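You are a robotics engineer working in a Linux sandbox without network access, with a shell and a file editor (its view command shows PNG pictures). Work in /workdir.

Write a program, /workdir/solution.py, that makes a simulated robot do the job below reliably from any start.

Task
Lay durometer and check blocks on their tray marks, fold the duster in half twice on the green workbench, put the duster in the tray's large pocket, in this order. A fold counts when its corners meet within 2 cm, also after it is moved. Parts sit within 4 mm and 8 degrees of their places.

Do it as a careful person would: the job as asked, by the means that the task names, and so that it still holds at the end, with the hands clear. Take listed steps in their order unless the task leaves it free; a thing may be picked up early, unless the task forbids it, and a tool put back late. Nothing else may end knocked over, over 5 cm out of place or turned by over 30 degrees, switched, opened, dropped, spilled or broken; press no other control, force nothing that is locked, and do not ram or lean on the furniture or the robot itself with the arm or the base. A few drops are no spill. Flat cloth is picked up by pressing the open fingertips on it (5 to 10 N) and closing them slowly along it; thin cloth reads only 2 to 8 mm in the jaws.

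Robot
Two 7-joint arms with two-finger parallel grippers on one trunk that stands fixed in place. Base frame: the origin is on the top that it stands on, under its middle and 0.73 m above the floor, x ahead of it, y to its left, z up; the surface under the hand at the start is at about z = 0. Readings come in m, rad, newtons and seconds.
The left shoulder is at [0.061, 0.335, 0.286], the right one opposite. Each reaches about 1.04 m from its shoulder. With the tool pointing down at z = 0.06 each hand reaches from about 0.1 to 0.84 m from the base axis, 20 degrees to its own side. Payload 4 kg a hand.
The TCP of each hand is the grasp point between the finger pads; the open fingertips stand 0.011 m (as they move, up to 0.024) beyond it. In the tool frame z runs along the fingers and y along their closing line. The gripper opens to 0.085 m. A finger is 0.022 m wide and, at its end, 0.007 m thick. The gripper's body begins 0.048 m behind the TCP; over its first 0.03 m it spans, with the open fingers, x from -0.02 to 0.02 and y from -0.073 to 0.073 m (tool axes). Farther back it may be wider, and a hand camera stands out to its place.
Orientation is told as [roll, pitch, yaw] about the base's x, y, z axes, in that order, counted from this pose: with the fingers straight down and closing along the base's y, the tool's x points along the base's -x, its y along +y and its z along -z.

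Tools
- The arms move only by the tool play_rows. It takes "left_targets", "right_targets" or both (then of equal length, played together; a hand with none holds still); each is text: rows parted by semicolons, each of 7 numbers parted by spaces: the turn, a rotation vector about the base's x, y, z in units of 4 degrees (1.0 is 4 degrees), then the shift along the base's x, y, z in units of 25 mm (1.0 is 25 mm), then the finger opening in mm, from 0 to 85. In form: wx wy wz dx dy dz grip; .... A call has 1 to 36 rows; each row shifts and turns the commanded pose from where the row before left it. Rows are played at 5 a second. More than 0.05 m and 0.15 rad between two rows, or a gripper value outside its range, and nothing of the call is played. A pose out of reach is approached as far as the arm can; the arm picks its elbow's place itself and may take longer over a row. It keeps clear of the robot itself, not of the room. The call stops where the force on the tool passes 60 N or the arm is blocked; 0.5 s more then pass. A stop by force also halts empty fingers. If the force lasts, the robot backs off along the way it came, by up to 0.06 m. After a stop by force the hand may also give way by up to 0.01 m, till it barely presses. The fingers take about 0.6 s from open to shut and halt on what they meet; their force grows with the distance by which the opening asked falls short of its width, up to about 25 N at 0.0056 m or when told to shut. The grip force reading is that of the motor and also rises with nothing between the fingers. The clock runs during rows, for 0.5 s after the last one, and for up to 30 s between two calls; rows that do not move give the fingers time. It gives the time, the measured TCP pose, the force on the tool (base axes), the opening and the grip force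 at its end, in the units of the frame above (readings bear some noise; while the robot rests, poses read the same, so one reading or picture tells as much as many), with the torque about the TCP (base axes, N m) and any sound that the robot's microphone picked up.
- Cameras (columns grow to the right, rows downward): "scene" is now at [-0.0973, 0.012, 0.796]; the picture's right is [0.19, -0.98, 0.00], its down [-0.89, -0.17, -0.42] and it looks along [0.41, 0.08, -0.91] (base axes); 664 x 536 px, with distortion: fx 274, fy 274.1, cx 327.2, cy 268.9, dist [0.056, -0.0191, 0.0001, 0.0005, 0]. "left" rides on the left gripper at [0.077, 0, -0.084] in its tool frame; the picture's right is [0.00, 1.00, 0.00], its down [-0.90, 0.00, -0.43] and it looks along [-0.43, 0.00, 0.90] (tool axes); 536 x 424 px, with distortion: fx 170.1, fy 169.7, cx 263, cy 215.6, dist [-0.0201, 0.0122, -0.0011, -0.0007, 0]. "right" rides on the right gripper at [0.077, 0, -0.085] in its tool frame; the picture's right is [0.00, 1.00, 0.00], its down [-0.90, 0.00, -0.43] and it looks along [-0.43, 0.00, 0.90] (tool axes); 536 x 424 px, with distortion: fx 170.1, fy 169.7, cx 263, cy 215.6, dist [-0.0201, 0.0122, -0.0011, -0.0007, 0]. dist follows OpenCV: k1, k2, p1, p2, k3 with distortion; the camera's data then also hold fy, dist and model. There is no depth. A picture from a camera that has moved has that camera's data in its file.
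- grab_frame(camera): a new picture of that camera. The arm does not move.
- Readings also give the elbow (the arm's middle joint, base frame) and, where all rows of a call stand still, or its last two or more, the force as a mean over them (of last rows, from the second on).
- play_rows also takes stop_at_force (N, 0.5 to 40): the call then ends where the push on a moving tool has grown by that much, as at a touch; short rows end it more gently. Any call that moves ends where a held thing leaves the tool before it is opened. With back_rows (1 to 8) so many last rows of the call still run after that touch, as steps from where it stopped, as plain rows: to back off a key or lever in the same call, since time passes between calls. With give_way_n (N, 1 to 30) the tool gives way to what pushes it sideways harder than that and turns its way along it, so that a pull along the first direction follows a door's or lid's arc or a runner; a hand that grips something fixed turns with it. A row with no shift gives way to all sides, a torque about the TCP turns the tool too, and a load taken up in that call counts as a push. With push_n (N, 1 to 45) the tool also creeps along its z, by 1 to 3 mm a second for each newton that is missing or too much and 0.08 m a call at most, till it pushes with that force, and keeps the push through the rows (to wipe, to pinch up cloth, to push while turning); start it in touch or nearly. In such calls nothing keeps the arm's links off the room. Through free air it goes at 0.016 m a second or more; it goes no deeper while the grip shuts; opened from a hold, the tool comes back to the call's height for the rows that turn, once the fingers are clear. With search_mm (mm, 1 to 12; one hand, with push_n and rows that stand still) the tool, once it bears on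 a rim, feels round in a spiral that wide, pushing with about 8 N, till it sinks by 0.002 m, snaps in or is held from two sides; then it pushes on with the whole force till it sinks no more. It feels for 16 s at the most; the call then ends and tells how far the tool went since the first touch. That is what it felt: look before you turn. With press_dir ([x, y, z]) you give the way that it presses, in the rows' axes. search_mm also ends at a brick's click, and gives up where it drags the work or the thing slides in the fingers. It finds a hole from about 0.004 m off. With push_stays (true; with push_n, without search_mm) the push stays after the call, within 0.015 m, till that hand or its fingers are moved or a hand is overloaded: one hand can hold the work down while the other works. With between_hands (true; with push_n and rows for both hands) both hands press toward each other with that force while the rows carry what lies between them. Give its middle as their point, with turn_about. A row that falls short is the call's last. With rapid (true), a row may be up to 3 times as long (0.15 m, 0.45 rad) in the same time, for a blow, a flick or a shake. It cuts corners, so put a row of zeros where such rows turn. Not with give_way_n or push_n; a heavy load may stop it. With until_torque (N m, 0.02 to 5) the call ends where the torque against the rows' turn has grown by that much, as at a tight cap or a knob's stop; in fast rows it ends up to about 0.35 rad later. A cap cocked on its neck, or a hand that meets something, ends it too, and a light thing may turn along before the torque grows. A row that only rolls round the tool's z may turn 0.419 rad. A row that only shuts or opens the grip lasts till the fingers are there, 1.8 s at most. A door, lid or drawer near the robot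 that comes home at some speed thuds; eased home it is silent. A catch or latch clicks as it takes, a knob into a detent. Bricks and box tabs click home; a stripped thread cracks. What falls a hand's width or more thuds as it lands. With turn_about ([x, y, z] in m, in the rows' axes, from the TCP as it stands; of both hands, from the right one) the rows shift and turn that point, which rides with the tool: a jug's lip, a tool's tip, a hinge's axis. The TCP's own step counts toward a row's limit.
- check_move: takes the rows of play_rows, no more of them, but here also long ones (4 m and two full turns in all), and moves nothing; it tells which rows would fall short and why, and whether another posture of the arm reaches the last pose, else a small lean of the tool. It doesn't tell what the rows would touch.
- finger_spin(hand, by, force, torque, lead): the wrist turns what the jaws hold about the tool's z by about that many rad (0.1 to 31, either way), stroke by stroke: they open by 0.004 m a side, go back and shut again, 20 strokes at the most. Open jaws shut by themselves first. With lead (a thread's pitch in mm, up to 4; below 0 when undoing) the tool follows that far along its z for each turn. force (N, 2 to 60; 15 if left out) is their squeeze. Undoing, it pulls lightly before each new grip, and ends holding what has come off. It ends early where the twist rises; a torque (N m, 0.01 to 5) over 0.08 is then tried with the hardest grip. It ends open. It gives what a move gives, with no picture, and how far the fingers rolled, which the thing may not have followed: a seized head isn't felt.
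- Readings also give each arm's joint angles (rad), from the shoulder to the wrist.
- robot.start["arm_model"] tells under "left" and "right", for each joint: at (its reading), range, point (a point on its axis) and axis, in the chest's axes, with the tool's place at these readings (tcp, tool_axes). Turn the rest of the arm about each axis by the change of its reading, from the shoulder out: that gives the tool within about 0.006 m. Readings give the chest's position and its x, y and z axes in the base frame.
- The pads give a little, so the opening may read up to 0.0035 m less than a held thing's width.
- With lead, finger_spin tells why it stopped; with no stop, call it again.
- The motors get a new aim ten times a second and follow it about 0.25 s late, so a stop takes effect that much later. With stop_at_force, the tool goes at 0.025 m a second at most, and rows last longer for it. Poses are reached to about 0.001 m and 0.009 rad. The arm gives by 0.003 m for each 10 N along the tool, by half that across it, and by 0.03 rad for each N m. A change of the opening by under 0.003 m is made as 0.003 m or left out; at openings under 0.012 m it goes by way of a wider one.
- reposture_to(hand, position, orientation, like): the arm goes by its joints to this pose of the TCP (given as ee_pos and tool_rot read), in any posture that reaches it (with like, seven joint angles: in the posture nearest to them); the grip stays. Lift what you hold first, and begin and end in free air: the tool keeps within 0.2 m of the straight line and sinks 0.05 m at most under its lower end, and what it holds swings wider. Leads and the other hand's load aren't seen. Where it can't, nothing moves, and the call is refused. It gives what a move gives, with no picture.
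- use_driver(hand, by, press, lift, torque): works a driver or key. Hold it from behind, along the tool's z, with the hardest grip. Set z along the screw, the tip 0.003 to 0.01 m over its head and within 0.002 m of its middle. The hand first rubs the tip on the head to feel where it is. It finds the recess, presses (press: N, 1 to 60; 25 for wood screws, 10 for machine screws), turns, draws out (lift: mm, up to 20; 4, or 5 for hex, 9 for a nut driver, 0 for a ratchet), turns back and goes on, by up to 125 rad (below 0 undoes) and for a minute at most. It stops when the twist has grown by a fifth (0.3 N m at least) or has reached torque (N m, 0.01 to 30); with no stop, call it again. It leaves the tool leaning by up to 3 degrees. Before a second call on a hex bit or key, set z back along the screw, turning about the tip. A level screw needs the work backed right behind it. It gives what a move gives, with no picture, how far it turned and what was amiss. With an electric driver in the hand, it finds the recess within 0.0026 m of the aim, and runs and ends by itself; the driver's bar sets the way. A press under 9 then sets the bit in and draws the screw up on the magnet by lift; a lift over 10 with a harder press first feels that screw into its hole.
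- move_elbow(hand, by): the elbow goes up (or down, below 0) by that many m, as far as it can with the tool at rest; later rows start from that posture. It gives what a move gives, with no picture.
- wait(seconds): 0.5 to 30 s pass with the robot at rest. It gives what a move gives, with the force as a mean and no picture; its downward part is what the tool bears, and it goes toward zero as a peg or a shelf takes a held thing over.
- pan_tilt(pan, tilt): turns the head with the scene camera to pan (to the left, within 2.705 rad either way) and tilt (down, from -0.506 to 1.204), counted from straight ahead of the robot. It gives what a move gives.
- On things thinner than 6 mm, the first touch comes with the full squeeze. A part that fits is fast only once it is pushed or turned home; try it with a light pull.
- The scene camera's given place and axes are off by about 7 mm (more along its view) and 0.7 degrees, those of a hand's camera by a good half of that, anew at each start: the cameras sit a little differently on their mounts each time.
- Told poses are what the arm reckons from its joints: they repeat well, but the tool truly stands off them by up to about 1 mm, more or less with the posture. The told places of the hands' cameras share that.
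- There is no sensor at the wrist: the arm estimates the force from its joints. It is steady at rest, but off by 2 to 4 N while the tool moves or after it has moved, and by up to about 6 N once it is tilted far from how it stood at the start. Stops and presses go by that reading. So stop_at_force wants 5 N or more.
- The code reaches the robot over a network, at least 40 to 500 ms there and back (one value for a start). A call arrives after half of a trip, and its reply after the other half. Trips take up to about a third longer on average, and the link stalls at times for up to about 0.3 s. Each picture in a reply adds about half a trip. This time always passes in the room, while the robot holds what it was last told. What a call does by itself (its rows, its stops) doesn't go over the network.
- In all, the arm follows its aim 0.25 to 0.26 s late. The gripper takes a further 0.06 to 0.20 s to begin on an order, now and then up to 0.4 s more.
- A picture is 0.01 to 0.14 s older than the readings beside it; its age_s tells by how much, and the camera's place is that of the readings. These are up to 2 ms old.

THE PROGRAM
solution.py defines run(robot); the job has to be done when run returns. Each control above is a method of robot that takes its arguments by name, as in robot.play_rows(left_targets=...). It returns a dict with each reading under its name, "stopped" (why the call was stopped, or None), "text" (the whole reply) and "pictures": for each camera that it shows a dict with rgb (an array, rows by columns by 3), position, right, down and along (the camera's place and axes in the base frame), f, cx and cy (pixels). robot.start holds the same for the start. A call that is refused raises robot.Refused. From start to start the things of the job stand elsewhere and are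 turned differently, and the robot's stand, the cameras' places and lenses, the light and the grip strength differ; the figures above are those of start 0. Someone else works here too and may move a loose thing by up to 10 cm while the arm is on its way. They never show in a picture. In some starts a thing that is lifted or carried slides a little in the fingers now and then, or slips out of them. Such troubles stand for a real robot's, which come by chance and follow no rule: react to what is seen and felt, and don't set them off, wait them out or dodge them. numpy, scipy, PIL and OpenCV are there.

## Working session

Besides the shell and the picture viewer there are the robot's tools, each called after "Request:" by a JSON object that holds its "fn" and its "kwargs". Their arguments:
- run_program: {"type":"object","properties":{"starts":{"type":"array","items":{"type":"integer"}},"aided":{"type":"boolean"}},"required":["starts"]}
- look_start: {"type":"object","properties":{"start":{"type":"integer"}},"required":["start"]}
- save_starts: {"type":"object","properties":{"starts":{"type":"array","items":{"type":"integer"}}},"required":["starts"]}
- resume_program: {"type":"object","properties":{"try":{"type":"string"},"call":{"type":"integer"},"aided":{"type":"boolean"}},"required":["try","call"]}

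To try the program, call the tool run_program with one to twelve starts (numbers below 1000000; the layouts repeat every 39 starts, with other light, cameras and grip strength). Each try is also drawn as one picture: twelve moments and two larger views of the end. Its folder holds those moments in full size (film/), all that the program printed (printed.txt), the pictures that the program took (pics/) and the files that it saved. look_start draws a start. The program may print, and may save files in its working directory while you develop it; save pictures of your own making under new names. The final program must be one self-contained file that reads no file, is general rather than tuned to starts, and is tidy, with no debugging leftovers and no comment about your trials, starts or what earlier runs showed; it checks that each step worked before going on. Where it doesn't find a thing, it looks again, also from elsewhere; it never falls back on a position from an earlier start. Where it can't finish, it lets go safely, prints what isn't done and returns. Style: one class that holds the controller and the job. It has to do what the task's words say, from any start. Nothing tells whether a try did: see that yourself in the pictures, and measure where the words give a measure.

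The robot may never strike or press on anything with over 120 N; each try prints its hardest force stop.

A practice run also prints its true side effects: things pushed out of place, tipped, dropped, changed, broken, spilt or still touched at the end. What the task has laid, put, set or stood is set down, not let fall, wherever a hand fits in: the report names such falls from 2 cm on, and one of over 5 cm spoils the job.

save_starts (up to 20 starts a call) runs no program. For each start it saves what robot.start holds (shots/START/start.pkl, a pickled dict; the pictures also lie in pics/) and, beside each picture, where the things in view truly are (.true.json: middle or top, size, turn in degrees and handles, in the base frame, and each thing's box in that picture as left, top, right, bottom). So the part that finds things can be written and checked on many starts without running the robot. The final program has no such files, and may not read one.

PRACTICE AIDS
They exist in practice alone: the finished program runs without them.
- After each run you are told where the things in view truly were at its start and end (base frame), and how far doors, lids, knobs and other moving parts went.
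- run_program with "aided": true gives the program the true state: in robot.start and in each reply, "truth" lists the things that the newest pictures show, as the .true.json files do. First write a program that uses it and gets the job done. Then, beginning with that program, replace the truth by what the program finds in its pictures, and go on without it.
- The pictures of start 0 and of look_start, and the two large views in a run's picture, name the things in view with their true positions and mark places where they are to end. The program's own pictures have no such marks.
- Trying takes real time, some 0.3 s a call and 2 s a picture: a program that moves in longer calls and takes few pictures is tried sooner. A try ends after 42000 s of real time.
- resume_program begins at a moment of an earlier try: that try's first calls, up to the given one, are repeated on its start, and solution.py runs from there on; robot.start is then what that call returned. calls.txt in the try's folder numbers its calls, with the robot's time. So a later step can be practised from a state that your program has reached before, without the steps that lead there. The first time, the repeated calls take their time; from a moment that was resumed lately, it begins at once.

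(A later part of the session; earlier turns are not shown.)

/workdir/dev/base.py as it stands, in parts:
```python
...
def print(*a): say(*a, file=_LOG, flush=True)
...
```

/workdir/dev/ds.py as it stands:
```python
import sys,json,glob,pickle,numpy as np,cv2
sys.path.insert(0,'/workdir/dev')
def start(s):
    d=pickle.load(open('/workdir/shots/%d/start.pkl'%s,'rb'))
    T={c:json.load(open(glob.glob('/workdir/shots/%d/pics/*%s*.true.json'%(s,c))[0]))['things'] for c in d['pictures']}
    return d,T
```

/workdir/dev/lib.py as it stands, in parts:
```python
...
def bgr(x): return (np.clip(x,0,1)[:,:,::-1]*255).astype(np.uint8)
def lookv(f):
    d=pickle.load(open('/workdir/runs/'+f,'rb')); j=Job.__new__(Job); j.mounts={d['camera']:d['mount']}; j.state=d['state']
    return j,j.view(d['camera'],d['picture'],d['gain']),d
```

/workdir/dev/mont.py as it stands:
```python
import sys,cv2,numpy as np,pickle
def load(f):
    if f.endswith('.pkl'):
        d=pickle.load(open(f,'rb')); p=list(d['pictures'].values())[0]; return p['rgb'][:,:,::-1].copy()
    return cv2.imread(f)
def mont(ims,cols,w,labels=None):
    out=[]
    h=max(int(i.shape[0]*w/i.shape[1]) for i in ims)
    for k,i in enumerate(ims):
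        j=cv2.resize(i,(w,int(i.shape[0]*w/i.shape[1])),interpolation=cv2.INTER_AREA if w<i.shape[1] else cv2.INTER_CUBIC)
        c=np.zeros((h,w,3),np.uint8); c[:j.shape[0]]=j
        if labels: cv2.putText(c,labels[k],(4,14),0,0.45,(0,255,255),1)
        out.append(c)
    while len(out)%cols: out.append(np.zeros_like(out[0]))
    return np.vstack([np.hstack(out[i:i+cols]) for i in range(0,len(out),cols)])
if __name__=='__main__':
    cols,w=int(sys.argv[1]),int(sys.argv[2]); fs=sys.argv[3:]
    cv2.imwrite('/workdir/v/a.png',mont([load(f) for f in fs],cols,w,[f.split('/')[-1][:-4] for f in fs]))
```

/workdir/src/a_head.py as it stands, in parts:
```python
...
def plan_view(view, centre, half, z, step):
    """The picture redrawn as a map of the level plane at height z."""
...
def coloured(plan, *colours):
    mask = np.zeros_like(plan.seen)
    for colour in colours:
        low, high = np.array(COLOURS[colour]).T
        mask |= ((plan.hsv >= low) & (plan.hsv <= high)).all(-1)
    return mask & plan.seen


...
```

```bash
cd /workdir; cat dev/trace.py dev/ck.py dev/mk.sh dev/mk2.sh dev/ed.py dev/lib.py dev/fl.sh dev/cl.sh dev/pl.sh; ls dev | head -80
```

```text
import traceback, functools
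def near_truth(j, name, point):
    T = [t for t in j.state.get('truth', []) if t['name'] == ('dial durometer' if name == 'durometer' else 'check block')]
    return min(T, key=lambda t: distance(t['centre'], point)) if T else None
_look = Job.look
def look(j, camera):
    r = j.robot.grab_frame(camera=camera); j.state['truth'] = r.get('truth', []); _N[0] += 1
    v = j.view(camera, r['pictures'][camera], j.gains[camera])
    pickle.dump(dict(picture=r['pictures'][camera], camera=camera, gain=j.gains[camera], mount=j.mounts[camera].copy(), truth=r.get('truth', []), state={k: v for k, v in j.state.items() if k not in ('pictures', 'arm_model')}), open('look_%03d.pkl' % _N[0], 'wb'))
    return v
Job.look = look
def fmt(x):
    if isinstance(x, Place): return 'P(%.1f %.1f a%.1f z%.0f%s)' % (1000 * x.point[0], 1000 * x.point[1], math.degrees(x.angle), 1000 * x.base, ' TIP%.2f' % x.shape.tipping if x.shape and x.shape.tipping else '')
    if isinstance(x, Corner): return 'C(%.0f %.0f in%.0f a%.0f b%.0f)' % (*(1000 * x.tip), math.degrees(heading(x.inward)), math.degrees(x.angle), 1000 * x.blunt)
    if isinstance(x, Pinch): return 'Pi(%.0f %.0f y%.2f w%.0f)' % (*(1000 * x.anchor), x.yaw, x.opening)
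    if isinstance(x, Sheet): return 'S(%s %s a%.0f b%s E%.2f)' % (mm(x.middle), mm(2 * x.half), math.degrees(x.angle), mm([c.blunt for c in x.corners]), share(x.edge))
    if isinstance(x, dict): return '{' + ' '.join(k[0] + ':' + fmt(v) for k, v in x.items()) + '}'
    if isinstance(x, np.ndarray) and x.size > 8: return 'E%.2f' % share(x) if x.ndim == 2 and x.shape[1] == 2 else '..'
    if isinstance(x, Hold): return 'H(%s %s %.2f %.1f)' % (x.hand[0], x.name[0], x.pitch, x.turn)
    if isinstance(x, View): return 'view%d' % _N[0]
    if isinstance(x, np.ndarray): return str(x.round(3).tolist())
    if isinstance(x, (float, np.floating)): return '%.4f' % x
    if isinstance(x, (tuple, list)): return '[' + ' '.join(fmt(y) for y in x) + ']'
    return str(x)
def trace(name, after=None):
    f = getattr(Job, name)
    @functools.wraps(f)
    def g(j, *a, **k):
        try: r = f(j, *a, **k)
        except TROUBLES as e: log('%.0f' % j.state['t'], name, fmt(a), 'SETBACK', e, '' if isinstance(e, Setback) else traceback.format_exc()); raise
        log('%.0f' % j.state['t'], name, fmt(a), '->', fmt(r), after(j, a, r) if after else '')
        return r
    setattr(Job, name, g)
def cmp_truth(j, a, r):
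    t = r and near_truth(j, a[1], r.point)
    return 'err %s yaw %.1f z %s tilt %s' % ((1000 * (r.point - t['centre'][:2])).round(1), math.degrees(wrap(r.angle - math.radians(t['yaw']))), t['centre'][2], t['tilt']) if t else ''
def held(j, a, r):
    t = near_truth(j, a[1], j.position('left')); p = j.pose('left')
    return 'held rel %s z %.4f yaw %.1f tilt %s' % ((1000 * frame(p[3]) @ (t['centre'][:2] - p[:2])).round(1), t['centre'][2] - p[2], t['yaw'] - math.degrees(wrap(p[3])), t['tilt']) if t else ''
trace('part', cmp_truth); trace('mark', held); trace('calibrate', lambda j, a, r: str(j.mounts[a[0]].round(4)))
trace('pick', lambda j, a, r: 'w %s' % j.width(r[0].hand)); trace('lower', lambda j, a, r: 'touch' if j.state['stopped'] else ''); trace('seated'); trace('lay');

def cloth(j, a=None, r=None):
    d = truth(j, 'duster')
    return 'view%d ' % _N[0] + (' '.join(mm(c) for c in d[0]['own_corners']) + ' open %s top %s' % (d[0]['lies_open'], d[0]['top_z']) if d else '')
def hands(j, a=None, r=None): return ' '.join('%s%s w%.1f F%s' % (h[0], mm(j.position(h)), 1000 * j.width(h), np.round(j.state[h + '_contact_force']).astype(int).tolist()) for h in HANDS)
trace('gather', hands); trace('spread', hands); trace('tauten', hands)
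trace('whole_outline', cloth)
_raise = Job.raise_elbow
def raise_elbow(j, h):
    q = list(j.state[h + '_joint angles']); t = j.state['t']; _raise(j, h)
    if t != j.state['t']: log('reposture', h, q, j.state[h + '_joint angles'], j.state['t'] - t)
Job.raise_elbow = raise_elbow
def guarded(j, f):
    try: f(j)
    except Exception: log(traceback.format_exc()); print(traceback.format_exc()[-200:])
    log('done', j.state['t'], time.time() - _T0)

def gapstr(j):
    d = truth(j, 'duster')
    if not d: return ''
    C = np.array(d[0]['own_corners']); D = [(np.linalg.norm(C[a] - C[b]), a, b) for a in range(4) for b in range(a)]
    return ' gaps ' + ' '.join('%d%d%s' % (a, b, mm(C[a] - C[b])) for n, a, b in D if n < 0.08) + ' max %d' % (1000 * max([n for n, a, b in D if n < 0.08] or [0]))
trace('sheet', lambda j, a, r: cloth(j) + gapstr(j)); trace('examine', cloth); trace('lopsided', lambda j, a, r: cloth(j))
for n in ('trail', 'drape', 'best_side', 'wipe', 'spread_out', 'fold_once', 'fold_again', 'stow', 'put_down', 'fetch', 'hand_over', 'search', 'insert'): trace(n)
trace('find_tray_by_parts', lambda j, a, r: fmt(j.tray) + str([t['centre'] for t in truth(j, 'wooden kit tray')]))
trace('outline_in_tray', lambda j, a, r: cloth(j) + gapstr(j) + (' ' + fmt(sheet_of(r)) + ' out %.3f' % outside(r, j.pocket_outline()).max() if r is not None else ''))
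def peek(j, camera, tag):
    j.look(camera); log('%.0f' % j.state['t'], 'peek', tag, cloth(j), gapstr(j), hands(j))
class Enough(Exception): pass
def limit(j, seconds):
    end = j.state['t'] + seconds; play = j.play
    def limited(rows, **k):
        if j.state['t'] > end: raise Enough()
        return play(rows, **k)
    j.play = limited

# ---- checkpoints
class Counted:
    def __init__(s, robot, n): s._r, s.n, s.last, s.start, s.Refused = robot, n, n, robot.start, robot.Refused
    def __getattr__(s, name):
        f = getattr(s._r, name)
        def g(**k):
            s.n += 1
            if name == 'play_rows': s.last = s.n
            return f(**k)
        return g
def checkpoint(j, name, **extra):
    d = {k: getattr(j, k) for k in ('bench', 'far_edge', 'mounts', 'gains', 'calibrated', 'grip', 'aim', 'heap')}
    d.update(tray=tuple(j.tray), call=j.robot.last, extra=extra, n=_N[0])
    with np.printoptions(precision=8, threshold=10000): open('ck_%s.txt' % name, 'w').write(repr(d))
    log('CHECKPOINT', name, 'call', j.robot.last, 'wall %.0f' % (time.time() - _T0))
def restored(robot, text):
    d = eval(text, dict(array=np.array, np=np, float32=np.float32)); j = Job.__new__(Job)
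    j.__dict__.update(d); j.tray = Place(*d['tray']); j.robot = Counted(robot, d['call']); j.state = dict(robot.start); j.hold = j.sight = None; j.places = {}; _N[0] = d['n']
    return j
def clear_parts(j):
    T = [t for t in j.robot.start.get('truth', []) if t['name'] in ('check block', 'dial durometer')]
    T = list({tuple(np.round(t['centre'][:2], 2)): t for t in T}.values())
    T = [t for t in T if t['centre'][1] > j.workplace() - 0.40]
    j.travel(j.parking('left'))
    for k, t in enumerate(T):
        name = 'durometer' if t['name'][0] == 'd' else 'red'; p = np.array(t['centre'][:2]); a = math.radians(t['yaw'])
        yaw = j.yaw_for('right', p, a, PI if name == 'durometer' else PI / 2)
        tilt = j.lean('right', at(p, 0.03)); axes = attitude(yaw, tilt)
        g = at(p, 0.008) - axes[:, 2] * 0.02
        j.travel({'right': way(g + 0.07 * UP, yaw, 60, tilt)})
        j.move({'right': [way(g, tilt=tilt), way(grip=0), way(), way()]})
        out = np.array([0.16 + 0.07 * k, min(j.workplace() - 0.52, -0.62)])
        j.move({'right': [way(g + 0.06 * UP, tilt=tilt), way(at(out, 0.06), j.easy_yaw('right', out) + j.twist('right')), way(at(out, 0.035)), way(grip=60), way(), way(at(out, .11))]}, step=0.049)
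def key(j): return int(abs(j.robot.start['left_ee_pos'][0]) * 1e4 + abs(j.robot.start['right_ee_pos'][1]) * 1e4)
def joints(j): return ' '.join('%s%s' % (h[0], np.round(j.state[h + '_joint angles'], 2).tolist()) for h in HANDS)
MOUNTS = {6221: {'left': [-0.0021, 0.0028, 0.0048, 0.0019, 0.0025, 0.0017], 'right': [0.0015, -0.0025, 0.0029, -0.0019, -0.002, -0.0008]}, 7113: {'left': [0.0023, -0.0021, 0.0041, 0.0051, 0.0018, -0.0022], 'right': [0.0003, 0.0012, -0.0035, -0.0014, -0.0069, 0.0031]}, 6975: {'left': [-0.0056, 0.005, 0.0049, 0.007, -0.0032, 0.0061], 'right': [0.0035, -0.0009, -0.0006, -0.0003, -0.0031, 0.0044]}, 8983: {'left': [-0.0003, 0.0002, -0.0035, 0.0022, -0.006, 0.0058], 'right': [0.0032, 0.0001, -0.0026, 0.0018, -0.0034, 0.0013]}, 7383: {'left': [0.0, 0.0022, 0.0034, 0.0032, -0.0026, -0.0006], 'right': [0.0006, 0.0018, -0.0013, -0.0005, 0.0008, 0.0006]}, 5458: {'left': [0.0015, 0.0035, -0.0023, -0.0037, 0.0045, -0.0017], 'right': [0.0001, 0.0007, -0.0033, 0.0011, -0.0015, 0.0008]}, 8931: {'left': [-0.0002, 0.0008, 0.0008, -0.0065, 0.001, -0.0007], 'right': [0.0015, 0.0006, 0.0022, 0.0023, -0.0077, 0.0057]}, 9849: {'left': [0.0023, -0.0046, 0.0018, -0.0114, -0.0007, 0.0005], 'right': [0.0011, 0.0007, -0.0042, -0.0006, -0.0016, -0.0]}, 10459: {'left': [-0.0033, -0.0016, 0.0027, 0.0015, 0.0033, 0.0038]}, 7514: {'left': [-0.0014, 0.0022, -0.0046, 0.001, -0.0004, 0.0016], 'right': [0.0007, 0.0001, 0.0075, 0.0007, 0.0042, -0.0008]}, 10234: {'left': [0.0001, -0.0025, -0.006, -0.0064, -0.0056, 0.0064], 'right': [0.0007, 0.0, 0.0012, 0.0022, -0.0005, 0.0018]}, 7441: {'left': [-0.0023, 0.0007, 0.0092, 0.0036, 0.0039, 0.0003], 'right': [-0.0011, 0.002, 0.0037, 0.0036, 0.0007, 0.0013]}}
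#!/bin/bash
# mk.sh exp "extra line"
cd /workdir; (cat src/[a-y]_*.py dev/hooks.py dev/trace.py dev/$1.py; echo "$2") > solution.py; python3 -m py_compile solution.py; rm -rf __pycache__
#!/bin/bash
# mk2.sh exp "extra line" [RUN_start/ck_name]
cd /workdir; (cat src/[a-y]_*.py dev/hooks.py dev/trace.py dev/ck.py dev/$1.py; echo "$2"; [ -n "$3" ] && (echo "CK = '''"; cat runs/$3.txt; echo "'''.strip()")) > solution.py; python3 -m py_compile solution.py; rm -rf __pycache__
[ -n "$3" ] && grep -o "'call': [0-9]*" runs/$3.txt; true
def sub(f, old, new, count=1):
    f='/workdir/'+f; s=open(f).read(); assert s.count(old)>=1, (f, old)
    assert count!=1 or s.count(old)==1, ('multi', f, old)
    open(f,'w').write(s.replace(old,new))
A,C,D,P,F,G,H,I='src/a_head.py','src/c_motion.py','src/d_vision.py','src/e_parts.py','src/f_cloth.py','src/g_unfold.py','src/h_fold.py','src/i_job.py'
import sys,glob,json,os,pickle
import numpy as np,cv2
np.set_printoptions(precision=4,suppress=True,linewidth=200)
src=''.join(open(f).read() for f in sorted(glob.glob('/workdir/src/[a-y]_*.py')))
exec(compile(src,'sol','exec'),globals())
sys.path.insert(0,'/workdir/dev')
from ds import start
from mont import mont
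class Fake:
    def __init__(s,d): s.start=d
def job(s):
    d,T=start(s); return Job(Fake(d)),d,T
def loadpic(f):
    p=json.load(open(f[:-4]+'.json')); p['rgb']=cv2.imread(f)[:,:,::-1]; return p
def bgr(x): return (np.clip(x,0,1)[:,:,::-1]*255).astype(np.uint8)
def lookv(f):
    d=pickle.load(open('/workdir/runs/'+f,'rb')); j=Job.__new__(Job); j.mounts={d['camera']:d['mount']}; j.state=d['state']
    return j,j.view(d['camera'],d['picture'],d['gain']),d
#!/bin/bash
# fl.sh RUN_startS : compact log
cd /workdir; sed -E 's/ F\[[^]]*\]//g; s/ open [0-9.]+//; s/(slide) \[.*\] -> None/\1/; s/(lay_off) \[.*\] -> None/\1/' runs/$1/log.txt | cut -c1-${W:-260}
#!/bin/bash
# cl.sh run start... : cloth part of the log, compact
r=$1; shift
for s in "$@"; do echo "== $s"; sed -n '/PARTS DONE/,$p' /workdir/runs/${r}_start$s/log.txt | grep -v '^  File\|^    [a-z~^]\|^Traceback\|^     \|peek before\|^$\|reposture\|Enough\|whole_outline\|put_down' | sed -E -e 's/ -> None//; s/\[\{[^]]*Pi\([^]]*\]//; s/\[S\([^]]*\]//; s/ F\[[^]]*\]//g; s/(examine|sheet|trail|drape) \[.*\] -> /\1 /; s/ open [0-9.]*//; s/l\(4[12][0-9] 4[34][0-9] 2[12][0-9]\) w[0-9.]*//; s/lopsided \[([lr])[^>]*> /lop \1 /; s/^([0-9]+ lop [^v]*view[0-9]+).*/\1/; s/^([0-9]+ (spread_out|fold_once|fold_again)) +->.*/\1/' | grep -v "${X:-zzz}" | cut -c1-${W:-200}; done
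#!/bin/bash
# pl.sh run start... : parts part of the log
r=$1; shift
for s in "$@"; do echo "== $s"; sed '/PARTS DONE/,$d' /workdir/runs/${r}_start$s/log.txt | grep -v 'reposture\|calibrate' | sed -E 's/ -> None *$/ -/' | grep -v "${X:-zzz}" | head -${N:-60} | cut -c1-${W:-190}; done
base.py
ck.py
cl.py
cl.sh
crop.py
ds.py
e1.py
e10.py
e11.py
e12.py
e2.py
e3.py
e4.py
e5.py
e6.py
e7.py
e8.py
e9.py
ed.py
enh.py
f1.py
fing.py
fl.sh
geo.py
hooks.py
jaw.py
k1.py
k2.py
kin.py
lib.py
lp.py
lv.py
lz.py
mk.sh
mk2.sh
mock.py
mont.py
p1.py
pl.sh
src_041
src_042
src_043
src_044
src_045
src_046
t.py
t2.py
t_br.py
t_corner.py
t_corner2.py
t_edge.py
t_h2.py
t_heap.py
t_intray.py
t_lab.py
t_lop.py
t_over.py
t_pocket.py
t_sheet.py
t_size.py
t_tumb.py
t_wood.py
trace.py
u1.py
u2.py
u3.py
view.py
x1.py
x2.py
x3.py
x4.py
x5.py
zoom.py
```

```bash
cd /workdir; ls runs/046_start58 | grep -v look_ ; for r in runs/04[2-6]_start*; do n=$(sed '/PARTS DONE/,$d' $r/log.txt 2>/dev/null | grep -c 'SETBACK'); echo -n "$(basename $r):$n "; done; echo; N=30 X='mark' W=170 dev/pl.sh 046 40
```

```text
calls.txt
film
film.png
log.txt
pics
printed.txt
solution.py
042_start10:0 042_start11:2 042_start12:0 042_start13:0 042_start14:1 042_start2:0 042_start21:1 042_start3:0 042_start36:2 042_start5:1 042_start6:0 042_start8:1 043_start0:0 043_start1:0 043_start13:0 043_start14:0 043_start2:0 043_start20:0 043_start3:0 043_start4:0 043_start5:0 043_start6:0 043_start8:0 043_start9:0 044_start10:0 044_start11:0 044_start12:0 044_start13:0 044_start14:0 044_start2:0 044_start21:0 044_start3:0 044_start36:0 044_start5:0 044_start6:0 044_start8:0 045_start10:0 045_start11:0 045_start12:0 045_start13:0 045_start14:0 045_start2:0 045_start21:0 045_start3:0 045_start36:0 045_start5:0 045_start6:0 045_start8:0 046_start11:1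 046_start36:2 046_start39:3 046_start40:18 046_start43:14 046_start46:4 046_start48:7 046_start54:0 046_start55:15 046_start56:0 046_start57:4 046_start58:17 
== 40
27 part [view8 durometer P(204.6 -283.3 a0.0 z0)] -> P(224.5 -271.0 a-126.1 z0) err [ 0.5 -3. ] yaw -1.1 z 0.012 tilt 0
27 search [durometer] -> P(224.5 -271.0 a-126.1 z0) 
31 part [view9 durometer P(224.5 -271.0 a-126.1 z0)] -> P(223.5 -270.0 a-124.9 z0) err [-0.5 -2. ] yaw 0.1 z 0.012 tilt 0
37 pick [durometer P(224.5 -271.0 a-126.1 z0) 0] -> [H(r d -0.36 0.0) False] w 0.026
46 lower [H(r d -0.36 0.0) [0.43, 0.12] 0.0000 3.8810] -> 0.0002 
48 hand_over [H(r d -0.36 0.0)] -
54 part [view10 durometer P(430.0 120.0 a222.4 z0)] -> P(431.0 122.9 a-139.4 z0) err [0.  0.9] yaw -2.4 z 0.012 tilt 0
61 pick [durometer P(430.0 120.0 a222.4 z0) 0] SETBACK it is not in the fingers 
65 part [view12 durometer P(409.6 105.8 a0.0 z0)] -> P(430.0 119.5 a-139.7 z0) err [-0.   1.5] yaw -1.7 z 0.012 tilt 0
65 search [durometer] -> P(430.0 119.5 a-139.7 z0) 
66 part [view13 durometer P(430.0 119.5 a-139.7 z0)] -> P(429.9 119.4 a-139.5 z0) err [-0.1  1.4] yaw -1.5 z 0.012 tilt 0
72 pick [durometer P(430.0 119.5 a-139.7 z0) 0] -> [H(l d 0.00 0.0) True] w 0.026
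82 lower [H(l d 0.00 0.0) [0.517, 0.29] 0.0110 1.5580] -> 0.0110 touch
84 insert [H(l d 0.00 0.0)] -
85 part [view15 durometer P(517.2 290.3 a89.3 z11)] -> P(517.2 291.4 a88.8 z11) err [0.2 0.4] yaw -1.2 z 0.023 tilt 0
85 seated [durometer] -> True 
85 lay [durometer] -
93 part [view17 yellow P(470.2 -279.6 a0.0 z0)] -> P(483.3 -279.6 a12.7 z0) err [0.3 1.4] yaw -0.3 z 0.01 tilt 0
93 search [yellow] -> P(483.3 -279.6 a12.7 z0) 
111 part [view23 yellow P(483.3 -279.6 a12.7 z0)] -> P(484.5 -281.4 a12.0 z0) err [ 1.5 -0.4] yaw -1.0 z 0.01 tilt 0
117 pick [yellow P(483.3 -279.6 a12.7 z0) 0] -> [H(r y 0.00 1.6) False] w 0.0288
125 lower [H(r y 0.00 1.6) [0.55, 0.03] 0.0000 5.3328] -> 0.0003 
127 hand_over [H(r y 0.00 1.6)] -
132 part [view24 yellow P(550.0 30.0 a395.5 z0)] -> P(549.4 30.6 a35.5 z0) err [-0.6  0.6] yaw -0.5 z 0.01 tilt 0
138 pick [yellow P(550.0 30.0 a395.5 z0) 0] -> [H(l y 0.00 0.0) True] w 0.0283
  SHORT t 141.4 stopped in row 14 (left hand): the force on the tool passed its limit at 61 N (the readings are from after the stop); the commanded pose is now the measur
    left miss [ 0.008 -0.123 -0.    -0.313 -0.003 -0.009] aim [ 0.519  0.442  0.075  1.558 -0.     0.   ] [-0.154, 0.677, -0.26, 1.752, 0.239, 0.735, 1.667]
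141 insert [H(l y 0.00 0.0)] SETBACK the hand did not get there 
144 hand_over [H(l y 0.00 0.0)] SETBACK it is not in the fingers 
149 part [view26 yellow P(551.5 304.3 a0.0 z17)] -> P(544.4 296.9 a67.7 z17) err [0.4 0.9] yaw -1.3 z 0.036 tilt 22
```

```bash
cd /workdir; cat dev/hooks.py; cat dev/mock.py; for s in 40 55 58 43 57; do echo == $s; head -c 700 runs/046_start$s/printed.txt; done; sed -n 1,12p runs/046_start40/calls.txt | cut -c1-200
```

```text
# ---- dev hooks
import pickle, time
_LOG = open('log.txt', 'w'); _T0 = time.time(); _N = [0]
def log(*a): print(*a, file=_LOG, flush=True)
def mm(a): return '(' + ' '.join('%d' % round(1000 * v) for v in a) + ')'
def truth(j, name): return [t for t in j.state.get('truth', []) if t['name'] == name]
def snap(j, cam, tag='', quiet=False):
    r = j.robot.grab_frame(camera=cam); j.state.update(r)
    pickle.dump(dict(j.state), open('snap_%03d_%s_%s.pkl' % (_N[0], cam, tag), 'wb')); _N[0] += 1
    d = truth(j, 'duster')
    if d:
        if not quiet: log('snap', _N[0] - 1, tag, ' '.join(mm(c) for c in d[0]['own_corners']), d[0]['lies_open'])
        return np.array(d[0]['own_corners'])
def show(j, tag, h): log(tag, 't', j.state['t'], h, mm(j.position(h)), 'F', j.state[h + '_contact_force'], 'w', j.width(h), j.state[h + '_grasp_force'])
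_move = Job.move
def move(j, paths, **kw):
    ok = _move(j, paths, **kw)
    if not ok and 'stop_at_force' not in kw:
        log('  SHORT t', j.state['t'], j.state['stopped'], [l for l in j.state['text'].split('\n') if 'short' in l or 'reach' in l][:2])
        for h in paths: log('   ', h, 'miss', (j.pose(h) - j.aim[h]).round(3), 'aim', j.aim[h].round(3), j.state[h + '_joint angles'])
    return ok
Job.move = move
from lib import *
os.chdir('/tmp')
exec(compile(''.join(open('/workdir/dev/%s.py'%n).read() for n in ('hooks','trace','u3')),'dev','exec'),globals())
Job.look=lambda j,c: None
def poly(P):
    P=np.array(P,float); return np.vstack([np.linspace(a,b,max(2,int(distance(a,b)/0.0015)),endpoint=False) for a,b in zip(P,np.roll(P,-1,0))])
class Mock(Job):
    def setup(j,xc,yc):
        j.P={h:Job(j.robot).pose(h) for h in HANDS}; j.far_edge=xc+.34; j.bench=rectangle(np.array([xc,yc]),np.array([.34,.55]),0); j.tray=Place(np.array([xc+.14,yc+.262]),PI/2,0)
        j.shape=poly(rectangle(np.array([xc+.12,yc-.1]),.09,.3)); j.rep={}; j.stage=''; j.state['stopped']=None; j.w=.0019; j.rows=0; j.taut=.26
    def pose(j,h): return j.P[h].copy()
    def position(j,h): return j.P[h][:3].copy()
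    def width(j,h): return max(j.w,j.grip[h]/1000)
    def raise_elbow(j,h): pass
    def look(j,c): return None
    def outline(j,*a): return j.shape
    def outline_in_tray(j,*a): return poly(rectangle(j.in_tray(POCKET),.08,0)) if j.stage in('stow','fetch') else None
    def part(j,v,n,near): return near
    def play(j,rows,**o):
        n=len(next(iter(rows.values()))); j.rows+=n+3
        for h,R in rows.items():
            R=np.array(R); assert np.linalg.norm(R[:,3:6],axis=1).max()<=2 and np.linalg.norm(R[:,:3],axis=1).max()*4<=8.59,(j.stage,R)
            j.P[h]=j.aim[h].copy(); p=j.P[h]; r=j.rep.setdefault(j.stage,{}).setdefault(h[0],[0,0,0,9])
            r[:]=max(r[0],np.linalg.norm(p[4:])),max(r[1],j.strain(h,p[:3],p[4:])),max(r[2],abs(j.twist(h))),r[3]
        return True
    def held(j,points,height,yaws=None):
        g=Job.held(j,points,height,yaws)
        for h,(p,y,_,t) in g.items():
            r=j.rep.setdefault(j.stage,{}).setdefault(h[0],[0,0,0,9])
            r[:]=max(r[0],np.linalg.norm(t)),max(r[1],j.strain(h,p,t)),max(r[2],abs((j.P[h][3] if y is None else y)-j.easy_yaw(h,p))),r[3]
        return g
    def tauten(j,most): return Job.tauten(j,min(most,j.taut))
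def script(j):
    j.stage='trail'; e=j.locate(); p=np.array([.36,max(min(j.tray_side()+.02,.12)-.5,-.42)])
    j.shape=poly([p,p+(.1,.17),p+(0,.30),p+(-.1,.17)]); j.taut=.33
    end=j.draw_out(e.edge)
    oe=j.over_edge
    def over(y,span,length):
        j.shape=nxt(y,span); return oe(y,span,length)
    j.over_edge=over
    nxt=lambda y,span: poly([(.22,y+.2),(.48,y+.02),(.28,y-.2)])
    j.stage='drape'; j.drape(end)
    near=min(j.far_edge-.32,.25)
    nxt=lambda y,span: poly(rectangle(np.array([near+.13,y]),np.array([.165,.165]),.02))
    j.stage='flat'; s=j.lay_flat(); side=j.best_side(s.edge); print('   side',side and {k:v.tip.round(3) for k,v in side.items()})
    j.stage='again'; j.take_corners(side); s=j.lay_flat(.25)
    j.stage='wipe'
    for c in s.corners: j.wipe(c,s.middle)
    j.stage='f1'; j.lopsided=lambda *a: 0.0; crease=min(j.far_edge-.21,.31)
    nxt=lambda y,span: poly(rectangle(np.array([crease+.0825,y]),np.array([.0825,.165]),.02))
    s=j.fold_once(s); j.w=.004
    j.stage='f2'; j.shape=poly(rectangle(s.middle+(0,.035),.08,.02)); j.fold_again(s); j.find_tray_by_parts()
    j.stage='stow'; j.stow(j.sheet(s.middle,.15)); j.stage='fetch'; j.locate(); j.stage='end'; j.put_down(); j.grip['left']=0; j.put_down(); j.grip={h:0 for h in HANDS}; j.put_down()
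if __name__=='__main__':
  for xc,yc in [(.17,.133),(.27,.133),(.27,-.117),(.17,-.117),(.22,-.167)]:
    d,T=start(0); j=Mock(Fake(d)); j.setup(xc,yc); script(j)
    print(xc,yc,'t',j.rows/5)
    print('   ',' | '.join(k+' '+' '.join('%s:%.2f%s/%.1f'%(h,r[0],'!%.3f'%r[1] if r[1]>.002 else '',r[2]) for h,r in v.items()) for k,v in j.rep.items()))
== 40
durometer: it is not in the fingers
yellow: the hand did not get there
yellow: the fingers met something
yellow: the fingers met something
yellow: the fingers met something
yellow: the fingers met something
yellow: the fingers met something
yellow: the fingers met something
yellow: the fingers met something
yellow: the fingers met something
yellow: the fingers met something
yellow: the fingers met something
yellow: the fingers met something
yellow: the fingers met something
yellow: the fingers met something
yellow: the fingers met something
Not done: laying the parts on their marks; folding the duster and putting it into the pocket (the yellow is not on its mark)
== 55
yellow: it is not in the fingers
blue: it is not in the fingers
blue: it is not in the fingers
blue: the fingers met something
blue: the fingers met something
blue: the fingers met something
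blue: the fingers met something
blue: the fingers met something
blue: the fingers met something
blue: the fingers met something
blue: the fingers met something
blue: the fingers met something
blue: the fingers met something
blue: the fingers met something
Not done: laying the parts on their marks; folding the duster and putting it into the pocket (the blue is not on its mark)
== 58
durometer: it is not in the fingers
durometer: it was not found
durometer: it was not found
durometer: it was not found
durometer: it was not found
durometer: it was not found
durometer: it was not found
durometer: it was not found
durometer: it was not found
durometer: it was not found
durometer: it was not found
durometer: it was not found
durometer: it was not found
durometer: it was not found
durometer: it was not found
durometer: it was not found
Not done: laying the parts on their marks; folding the duster and putting it into the pocket (the durometer is not on its mark)
== 43
durometer: it was lost from sight
durometer: it was not found
durometer: it was lost from sight
durometer: it was not found
durometer: it was lost from sight
durometer: it was lost from sight
durometer: it was not found
durometer: it was lost from sight
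durometer: it was lost from sight
durometer: it was lost from sight
durometer: it was not found
durometer: it was lost from sight
durometer: it was not found
Not done: laying the parts on their marks; folding the duster and putting it into the pocket (the durometer is not on its mark)
== 57
yellow: the hand does not get to it
yellow: the hand does not get to it
yellow: the hand did not get there
1 5.0 s play_rows
2 5.2 s grab_frame
3 8.1 s play_rows
4 8.3 s grab_frame
5 11.2 s play_rows
6 11.5 s grab_frame
7 14.2 s play_rows
8 14.4 s grab_frame
9 17.2 s play_rows
10 17.4 s grab_frame
11 17.9 s grab_frame
12 18.3 s grab_frame
```

```bash
cd /workdir; for r in runs/04[26]_start*; do sed '/PARTS DONE/,$d' $r/log.txt | grep -B1 -A2 'not in the fingers' | grep -v '^--' | cut -c1-150 | sed "s/^/$(basename $r | sed s/start//) /" | head -14; done
```

```text
042_11     left miss [-0.    -0.001  0.017 -0.001  0.003 -0.004] aim [ 0.466  0.491  0.058  1.574 -0.    -0.   ] [-0.817, 0.724, -0.67, 1.847, 0.625, 0.789, 
042_11 170 lower [H(l b 0.00 0.0) [0.466, 0.491] 0.0110 1.5739] SETBACK it is not in the fingers
042_11 173 part [view36 blue [0.509, 0.518] 0.0080] -> None 
042_11 reposture right [-0.387, -0.122, 0.178, 2.203, 0.021, 1.059, -0.323] [0.028, -0.152, 0.538, 2.211, 0.084, 1.065, -0.412] 1.9000000000000057
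042_21 103 part [view20 yellow [0.507, -0.314] 0.0000] -> P(504.8 -314.1 a108.8 z0) err [-0.2 -0.1] yaw -0.2 z 0.01 tilt 0
042_21 108 pick [yellow P(507.0 -314.1 a108.4 z0) 0] SETBACK it is not in the fingers
042_21 112 part [view22 yellow [0.543, -0.219] 0.0000] -> P(542.6 -225.2 a106.8 z0) err [ 0.6 -0.2] yaw -0.2 z 0.01 tilt 0
042_21 114 part [view23 yellow [0.543, -0.225] 0.0000] -> P(542.2 -225.2 a106.6 z0) err [ 0.2 -0.2] yaw -0.4 z 0.01 tilt 0
042_5     left miss [ 0.001 -0.     0.011 -0.002 -0.    -0.004] aim [ 0.467  0.352  0.052  1.561 -0.     0.   ] [-0.227, 0.611, -0.241, 1.96, 0.246, 0.593, 
042_5 39 lower [H(l d 0.00 0.0) [0.467, 0.341] 0.0110 1.5611] SETBACK it is not in the fingers
042_5   SHORT t 41.5 None []
042_5     left miss [-0.    -0.    -0.01   0.    -0.001  0.002] aim [ 0.468  0.352  0.113  1.559 -0.    -0.004] [-0.258, 0.532, -0.279, 1.923, 0.213, 0.712,
042_8 60 part [view14 yellow [0.142, -0.118] 0.0000] -> P(142.2 -118.1 a-115.9 z0) err [0.2 0.9] yaw 0.1 z 0.01 tilt 0
042_8 65 pick [yellow P(141.8 -118.2 a-115.8 z0) 0] SETBACK it is not in the fingers
042_8 69 part [view16 yellow [0.085, -0.151] 0.0000] -> P(97.0 -151.3 a-115.8 z0) err [0.  0.7] yaw 0.2 z 0.01 tilt 0
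042_8 74 part [view17 yellow [0.097, -0.151] 0.0000] -> P(100.0 -149.2 a-117.2 z0) err [3.  2.8] yaw -1.2 z 0.01 tilt 0
046_11     left miss [ 0.004 -0.295  0.    -0.676 -0.006  0.004] aim [ 0.466  0.531  0.074  1.573 -0.    -0.   ] [-0.318, 0.768, -0.826, 1.892, 0.754, 0.829,
046_11 125 insert [H(l r 0.00 0.0)] SETBACK it is not in the fingers 
046_11 128 part [view29 red P(489.8 174.3 a0.0 z0)] -> P(470.2 174.7 a44.7 z0) err [0.2 0.7] yaw -0.3 z 0.01 tilt 0
046_11 128 search [red] -> P(470.2 174.7 a44.7 z0) 
046_36     right miss [ 0.057 -0.185 -0.    -0.009 -0.002 -0.003] aim [ 0.432 -0.094  0.071  1.978  0.239  0.103] [0.337, 0.733, 0.595, 1.805, -0.74, 0.997, 
046_36 92 hand_over [H(r y -0.26 1.6)] SETBACK it is not in the fingers 
046_36 95 part [view20 yellow P(503.5 -320.0 a0.0 z0)] -> P(503.3 -331.1 a-157.4 z0) err [-7.7  1.9] yaw -0.4 z 0.01 tilt 0
046_36 95 search [yellow] -> P(503.3 -331.1 a-157.4 z0) 
046_36     left miss [-0.032 -0.272  0.     1.506 -0.007 -0.002] aim [ 0.466  0.23   0.074  1.571 -0.     0.   ] [0.475, 0.833, -0.529, 1.517, 0.483, 0.916, 
046_36 174 insert [H(l r 0.00 0.0)] SETBACK it is not in the fingers 
046_36 177 part [view35 red P(424.9 -67.1 a0.0 z0)] -> P(429.6 -77.3 a-171.4 z0) err [-0.4 -0.3] yaw -0.4 z 0.01 tilt 0
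046_36 177 search [red] -> P(429.6 -77.3 a-171.4 z0) 
046_39 25 part [view10 durometer P(497.8 -389.4 a-128.2 z0)] -> P(495.7 -388.0 a-128.3 z0) err [-0.3  2. ] yaw -1.3 z 0.012 tilt 0
046_39 29 pick [durometer P(497.8 -389.4 a-128.2 z0) 0] SETBACK it is not in the fingers 
046_39 33 part [view12 durometer P(380.9 -402.0 a0.0 z0)] -> P(410.3 -380.5 a-125.2 z0) err [-0.7  0.5] yaw 0.8 z 0.012 tilt 0
046_39 35 part [view13 durometer P(410.3 -380.5 a-125.2 z0)] -> P(410.4 -379.6 a-126.9 z0) err [-0.6  1.4] yaw -0.9 z 0.012 tilt 0
046_39     right miss [-0.066 -0.389  0.043  0.258 -0.005  0.001] aim [ 0.511  0.083  0.069  3.839  0.    -0.   ] [-0.059, 0.466, -0.164, 1.988, 0.122, 0.698
046_39 44 hand_over [H(r d 0.00 0.0)] SETBACK it is not in the fingers 
046_39 48 part [view16 durometer P(408.9 -402.7 a0.0 z0)] -> P(428.1 -373.7 a-89.0 z0) err [0.1 0.3] yaw 1.0 z 0.012 tilt 0
046_39 49 part [view17 durometer P(428.1 -373.7 a-89.0 z0)] -> P(428.0 -373.0 a-91.1 z0) err [0. 1.] yaw -1.1 z 0.012 tilt 0
046_39     right miss [-0.02  -0.194 -0.     0.014 -0.007  0.005] aim [ 0.55   0.03   0.069  3.433  0.    -0.   ] [0.319, 0.726, -0.035, 1.634, 0.04, 0.791, 
046_39 202 hand_over [H(r b 0.00 -1.6)] SETBACK it is not in the fingers 
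046_39 206 part [view43 blue P(487.4 -234.5 a0.0 z0)] -> P(510.2 -227.6 a117.3 z0) err [1.2 1.4] yaw -0.7 z 0.01 tilt 0
046_39 206 search [blue] -> P(510.2 -227.6 a117.3 z0) 
046_40 54 part [view10 durometer P(430.0 120.0 a222.4 z0)] -> P(431.0 122.9 a-139.4 z0) err [0.  0.9] yaw -2.4 z 0.012 tilt 0
046_40 61 pick [durometer P(430.0 120.0 a222.4 z0) 0] SETBACK it is not in the fingers 
046_40 65 part [view12 durometer P(409.6 105.8 a0.0 z0)] -> P(430.0 119.5 a-139.7 z0) err [-0.   1.5] yaw -1.7 z 0.012 tilt 0
046_40 65 search [durometer] -> P(430.0 119.5 a-139.7 z0) 
046_40 141 insert [H(l y 0.00 0.0)] SETBACK the hand did not get there 
046_40 144 hand_over [H(l y 0.00 0.0)] SETBACK it is not in the fingers 
046_40 149 part [view26 yellow P(551.5 304.3 a0.0 z17)] -> P(544.4 296.9 a67.7 z17) err [0.4 0.9] yaw -1.3 z 0.036 tilt 22
046_40 149 search [yellow] -> P(544.4 296.9 a67.7 z17) 
046_46 27 part [view10 durometer P(424.9 -370.6 a-93.0 z0)] -> P(422.8 -369.6 a-92.8 z0) err [0.8 8.4] yaw 0.2 z 0.012 tilt 0
046_46 31 pick [durometer P(424.9 -370.6 a-93.0 z0) 0] SETBACK it is not in the fingers 
046_46 35 part [view12 durometer P(493.7 -401.3 a0.0 z0)] -> P(499.4 -382.7 a-93.5 z0) err [1.4 8.3] yaw 0.5 z 0.012 tilt 0
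046_46 35 search [durometer] -> P(499.4 -382.7 a-93.5 z0) 
046_46     right miss [ 0.216 -0.351 -0.     0.983  0.001 -0.003] aim [ 0.179  0.059  0.069  3.247  0.    -0.   ] [-0.239, 0.538, -0.468, 2.178, 0.48, 0.522,
046_46 43 hand_over [H(r d 0.00 0.0)] SETBACK it is not in the fingers 
046_46 46 part [view15 durometer P(437.1 -357.4 a0.0 z0)] -> P(452.0 -330.1 a-109.3 z0) err [2.  7.9] yaw 0.7 z 0.012 tilt 0
046_46 48 part [view16 durometer P(452.0 -330.1 a-109.3 z0)] -> P(451.2 -330.0 a-110.2 z0) err [1.2 8. ] yaw -0.2 z 0.012 tilt 0
046_46     left miss [-0.    -0.     0.016 -0.005 -0.002 -0.001] aim [ 0.516  0.405  0.057  1.571 -0.    -0.   ] [-0.483, 0.717, -0.492, 1.761, 0.456, 0.777,
046_46 178 lower [H(l r 0.00 0.0) [0.516, 0.404] 0.0110 1.5712] SETBACK it is not in the fingers 
046_46 178 insert [H(l r 0.00 0.0)] SETBACK it is not in the fingers 
046_46 185 part [view39 red P(371.0 23.0 a0.0 z0)] -> None 
046_46 reposture right [0.044, 0.436, 1.166, 1.868, -0.445, 1.133, -0.644] [-0.106, 0.349, 0.911, 1.864, -0.314, 1.079, -0.791] 1.5
046_48     right miss [-0.194 -0.197 -0.     1.26  -0.648  0.345] aim [ 0.404 -0.039  0.072  2.024  0.557  0.272] [-0.192, 0.826, -0.784, 2.159, 0.361, 0.991
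046_48 84 hand_over [H(r y -0.62 1.6)] SETBACK it is not in the fingers 
046_48 89 part [view17 yellow P(165.2 -276.1 a0.0 z0)] -> P(175.4 -278.9 a-60.6 z0) err [ 0.4 -2.9] yaw 0.4 z 0.01 tilt 0
046_48 89 search [yellow] -> P(175.4 -278.9 a-60.6 z0) 
046_48     left miss [ 0.001 -0.001  0.017 -0.001  0.003  0.   ] aim [ 0.416  0.366  0.058  1.574 -0.    -0.   ] [-0.021, 0.496, 0.105, 2.121, -0.093, 0.529,
046_48 140 lower [H(l y 0.00 0.0) [0.416, 0.366] 0.0110 1.5743] SETBACK it is not in the fingers 
046_48 140 insert [H(l y 0.00 0.0)] SETBACK it is not in the fingers 
046_48 144 part [view27 yellow P(236.5 221.0 a0.0 z17)] -> None 
046_48 147 part [view28 yellow P(389.5 221.0 a0.0 z17)] -> None 
046_48     left miss [-0.    -0.001 -0.    -0.003 -0.    -0.003] aim [ 0.416  0.366  0.074  1.573 -0.    -0.   ] [-0.059, 0.494, 0.059, 2.129, -0.056, 0.517,
046_48 202 lower [H(l y 0.00 0.0) [0.416, 0.366] 0.0110 1.5725] SETBACK it is not in the fingers 
046_48 202 insert [H(l y 0.00 0.0)] SETBACK it is not in the fingers 
046_48 205 part [view43 yellow P(310.0 221.0 a0.0 z17)] -> None 
046_48 208 part [view44 yellow P(415.6 414.2 a0.0 z17)] -> P(415.5 407.6 a-0.1 z17 TIP1.25) err [-0.5 -0.4] yaw -88.1 z 0.026 tilt 20
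046_55 70 part [view20 yellow P(440.6 -333.5 a144.7 z0)] -> P(438.5 -333.4 a144.1 z0) err [ 0.5 -0.4] yaw 0.1 z 0.01 tilt 0
046_55 76 pick [yellow P(440.6 -333.5 a144.7 z0) 0] SETBACK it is not in the fingers 
046_55 79 part [view22 yellow P(490.0 -294.8 a0.0 z0)] -> P(481.5 -286.8 a145.4 z0) err [0.5 0.2] yaw 0.4 z 0.01 tilt 0
046_55 79 search [yellow] -> P(481.5 -286.8 a145.4 z0) 
046_55     right miss [-0.011 -0.03   0.    -0.089 -0.004  0.046] aim [ 0.249 -0.022  0.073  4.808 -0.498 -0.048] [0.93, 0.771, -0.375, 1.782, 0.44, 1.171, 0
046_55 168 hand_over [H(r b -0.50 1.6)] SETBACK it is not in the fingers 
046_55 174 part [view36 blue P(237.9 -79.3 a0.0 z0)] -> P(225.7 -77.4 a23.4 z0 TIP1.25) err [ 0.7 -3.4] yaw 14.4 z 0.015 tilt 90
046_55 174 search [blue] -> P(225.7 -77.4 a23.4 z0 TIP1.25) 
046_55     left miss [-0.032 -0.083 -0.    -0.26  -0.002 -0.001] aim [ 0.467  0.469  0.075  1.567 -0.     0.   ] [-0.559, 0.607, -0.565, 2.039, 0.531, 0.642,
046_55 255 insert [H(l b 0.00 0.0)] SETBACK it is not in the fingers 
046_55 258 part [view45 blue P(429.0 324.8 a0.0 z17)] -> P(404.5 320.3 a-33.4 z17 TIP1.25) err [ 0.5 -0.7] yaw -88.4 z 0.025 tilt 37
046_55 260 part [view46 blue P(404.5 320.3 a-33.4 z8 TIP1.25)] -> P(402.9 321.7 a-35.5 z8 TIP1.25) err [-1.1  0.7] yaw -90.5 z 0.025 tilt 37
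046_58     left miss [-0.019 -0.358 -0.001  0.273 -0.004  0.001] aim [ 0.467  0.367  0.068  1.58  -0.    -0.   ] [0.74, 0.73, 0.084, 1.63, -0.084, 0.785, 0.6
046_58 36 insert [H(l d 0.00 0.0)] SETBACK it is not in the fingers 
046_58 40 part [view11 durometer P(446.4 -71.3 a0.0 z0)] -> None 
046_58 49 part [view14 durometer P(446.3 -71.5 a0.0 z0)] -> None 
```

```bash
cd /workdir; N=26 X='mark' W=170 dev/pl.sh 046 43; cd dev; cat > t_duro.py <<'E'
from lib import *
ims=[]
for f,near,base in (('046_start43/look_011.pkl',None,0),('046_start58/look_011.pkl',None,0),('046_start58/look_016.pkl',None,0),('046_start40/look_009.pkl',None,0)):
    j,v,d=lookv(f); t=[t for t in d['truth'] if 'duro' in t['name']][0]; print(t['centre'],t['yaw'],t['tilt'], sorted({t['name'] for t in d['truth']}))
    p=plan_view(v,t['centre'][:2],0.09,0.024,0.0005); m=coloured(p,'teal')
    ims+= [bgr(p.rgb), np.dstack([m*255]*3).astype(np.uint8)]
cv2.imwrite('/workdir/v/a.png',np.vstack([np.hstack(ims[::2]),np.hstack(ims[1::2])]))
E
python3 t_duro.py
```

```text
== 43
26 part [view8 durometer P(429.5 -249.2 a0.0 z0)] -> P(402.5 -266.3 a8.5 z0) err [-0.5  1.7] yaw 0.5 z 0.012 tilt 0
27 part [view9 durometer P(402.5 -266.3 a8.5 z0)] -> P(401.8 -267.0 a9.3 z0) err [-1.2  1. ] yaw 1.3 z 0.012 tilt 0
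27 search [durometer] -> P(401.8 -267.0 a9.3 z0) 
31 part [view10 durometer P(401.8 -267.0 a9.3 z0)] -> P(402.6 -270.7 a8.3 z0) err [-0.4 -2.7] yaw 0.3 z 0.012 tilt 0
37 pick [durometer P(401.8 -267.0 a9.3 z0) 0] -> [H(r d 0.00 -3.1) False] w 0.0259
44 lower [H(r d 0.00 -3.1) [0.43, 0.03] 0.0000 3.6715] -> -0.0002 touch
46 hand_over [H(r d 0.00 -3.1)] -
56 part [view11 durometer P(430.0 30.0 a30.4 z0)] -> P(417.5 180.1 a90.4 z0) err [-13.5 149.1] yaw 60.4 z 0.012 tilt 0
59 part [view12 durometer P(417.5 180.1 a90.4 z17)] -
59 pick [durometer P(430.0 30.0 a30.4 z0) 0] SETBACK it was lost from sight 
61 part [view14 durometer P(450.2 53.8 a0.0 z0)] -> P(418.8 181.7 a92.6 z0) err [-12.2 150.7] yaw 62.6 z 0.012 tilt 0
63 part [view15 durometer P(418.8 181.7 a92.6 z17)] -
69 part [view17 durometer P(454.6 38.0 a0.0 z0)] -> P(418.4 181.0 a93.0 z0) err [-12.6 150. ] yaw 63.0 z 0.012 tilt 0
71 part [view18 durometer P(418.4 181.0 a93.0 z17)] -
77 part [view20 durometer P(450.0 53.7 a0.0 z0)] -> P(418.4 181.5 a92.3 z0) err [-12.6 150.5] yaw 62.3 z 0.012 tilt 0
79 part [view21 durometer P(418.4 181.5 a92.3 z17)] -> P(432.4 48.1 a28.1 z17) err [ 1.4 17.1] yaw -1.9 z 0.012 tilt 0
81 part [view22 durometer P(432.4 48.1 a28.1 z0)] -> P(417.4 181.3 a91.1 z0) err [-13.6 150.3] yaw 61.1 z 0.012 tilt 0
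100 part [view31 durometer P(422.4 190.1 a0.0 z17)] -
100 search [durometer] SETBACK it was not found 
103 part [view33 durometer P(449.9 53.7 a0.0 z0)] -> P(430.6 31.1 a30.9 z0) err [-0.4  0.1] yaw 0.9 z 0.012 tilt 0
104 part [view34 durometer P(430.6 31.1 a30.9 z0)] -> P(430.7 31.7 a31.3 z0) err [-0.3  0.7] yaw 1.3 z 0.012 tilt 0
104 search [durometer] -> P(430.7 31.7 a31.3 z0) 
107 part [view35 durometer P(430.7 31.7 a31.3 z0)] -> P(420.5 179.7 a82.4 z0) err [-10.5 148.7] yaw 52.4 z 0.012 tilt 0
109 part [view36 durometer P(420.5 179.7 a82.4 z17)] -
109 pick [durometer P(430.7 31.7 a31.3 z0) 1] SETBACK it was lost from sight 
112 part [view38 durometer P(449.9 53.7 a0.0 z0)] -> P(419.0 181.3 a91.3 z0) err [-12.  150.3] yaw 61.3 z 0.012 tilt 0
[0.431, 0.031, 0.012] 30.0 0 ['check block', 'dial durometer', 'duster', 'green workbench', "tray's large pocket", 'wooden kit tray']
[0.444, -0.081, 0.024] 114.0 14 ['check block', 'dial durometer', 'duster', 'green workbench', "tray's large pocket", 'wooden kit tray']
[0.444, -0.081, 0.024] 114.0 14 ['check block', 'dial durometer', 'duster', 'green workbench', "tray's large pocket", 'wooden kit tray']
[0.224, -0.268, 0.012] -125.0 0 ['check block', 'dial durometer', 'duster', 'green workbench', 'ink pad', 'stapler', 'stapler arm', "tray's large pocket", 'wooden kit tray']
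```

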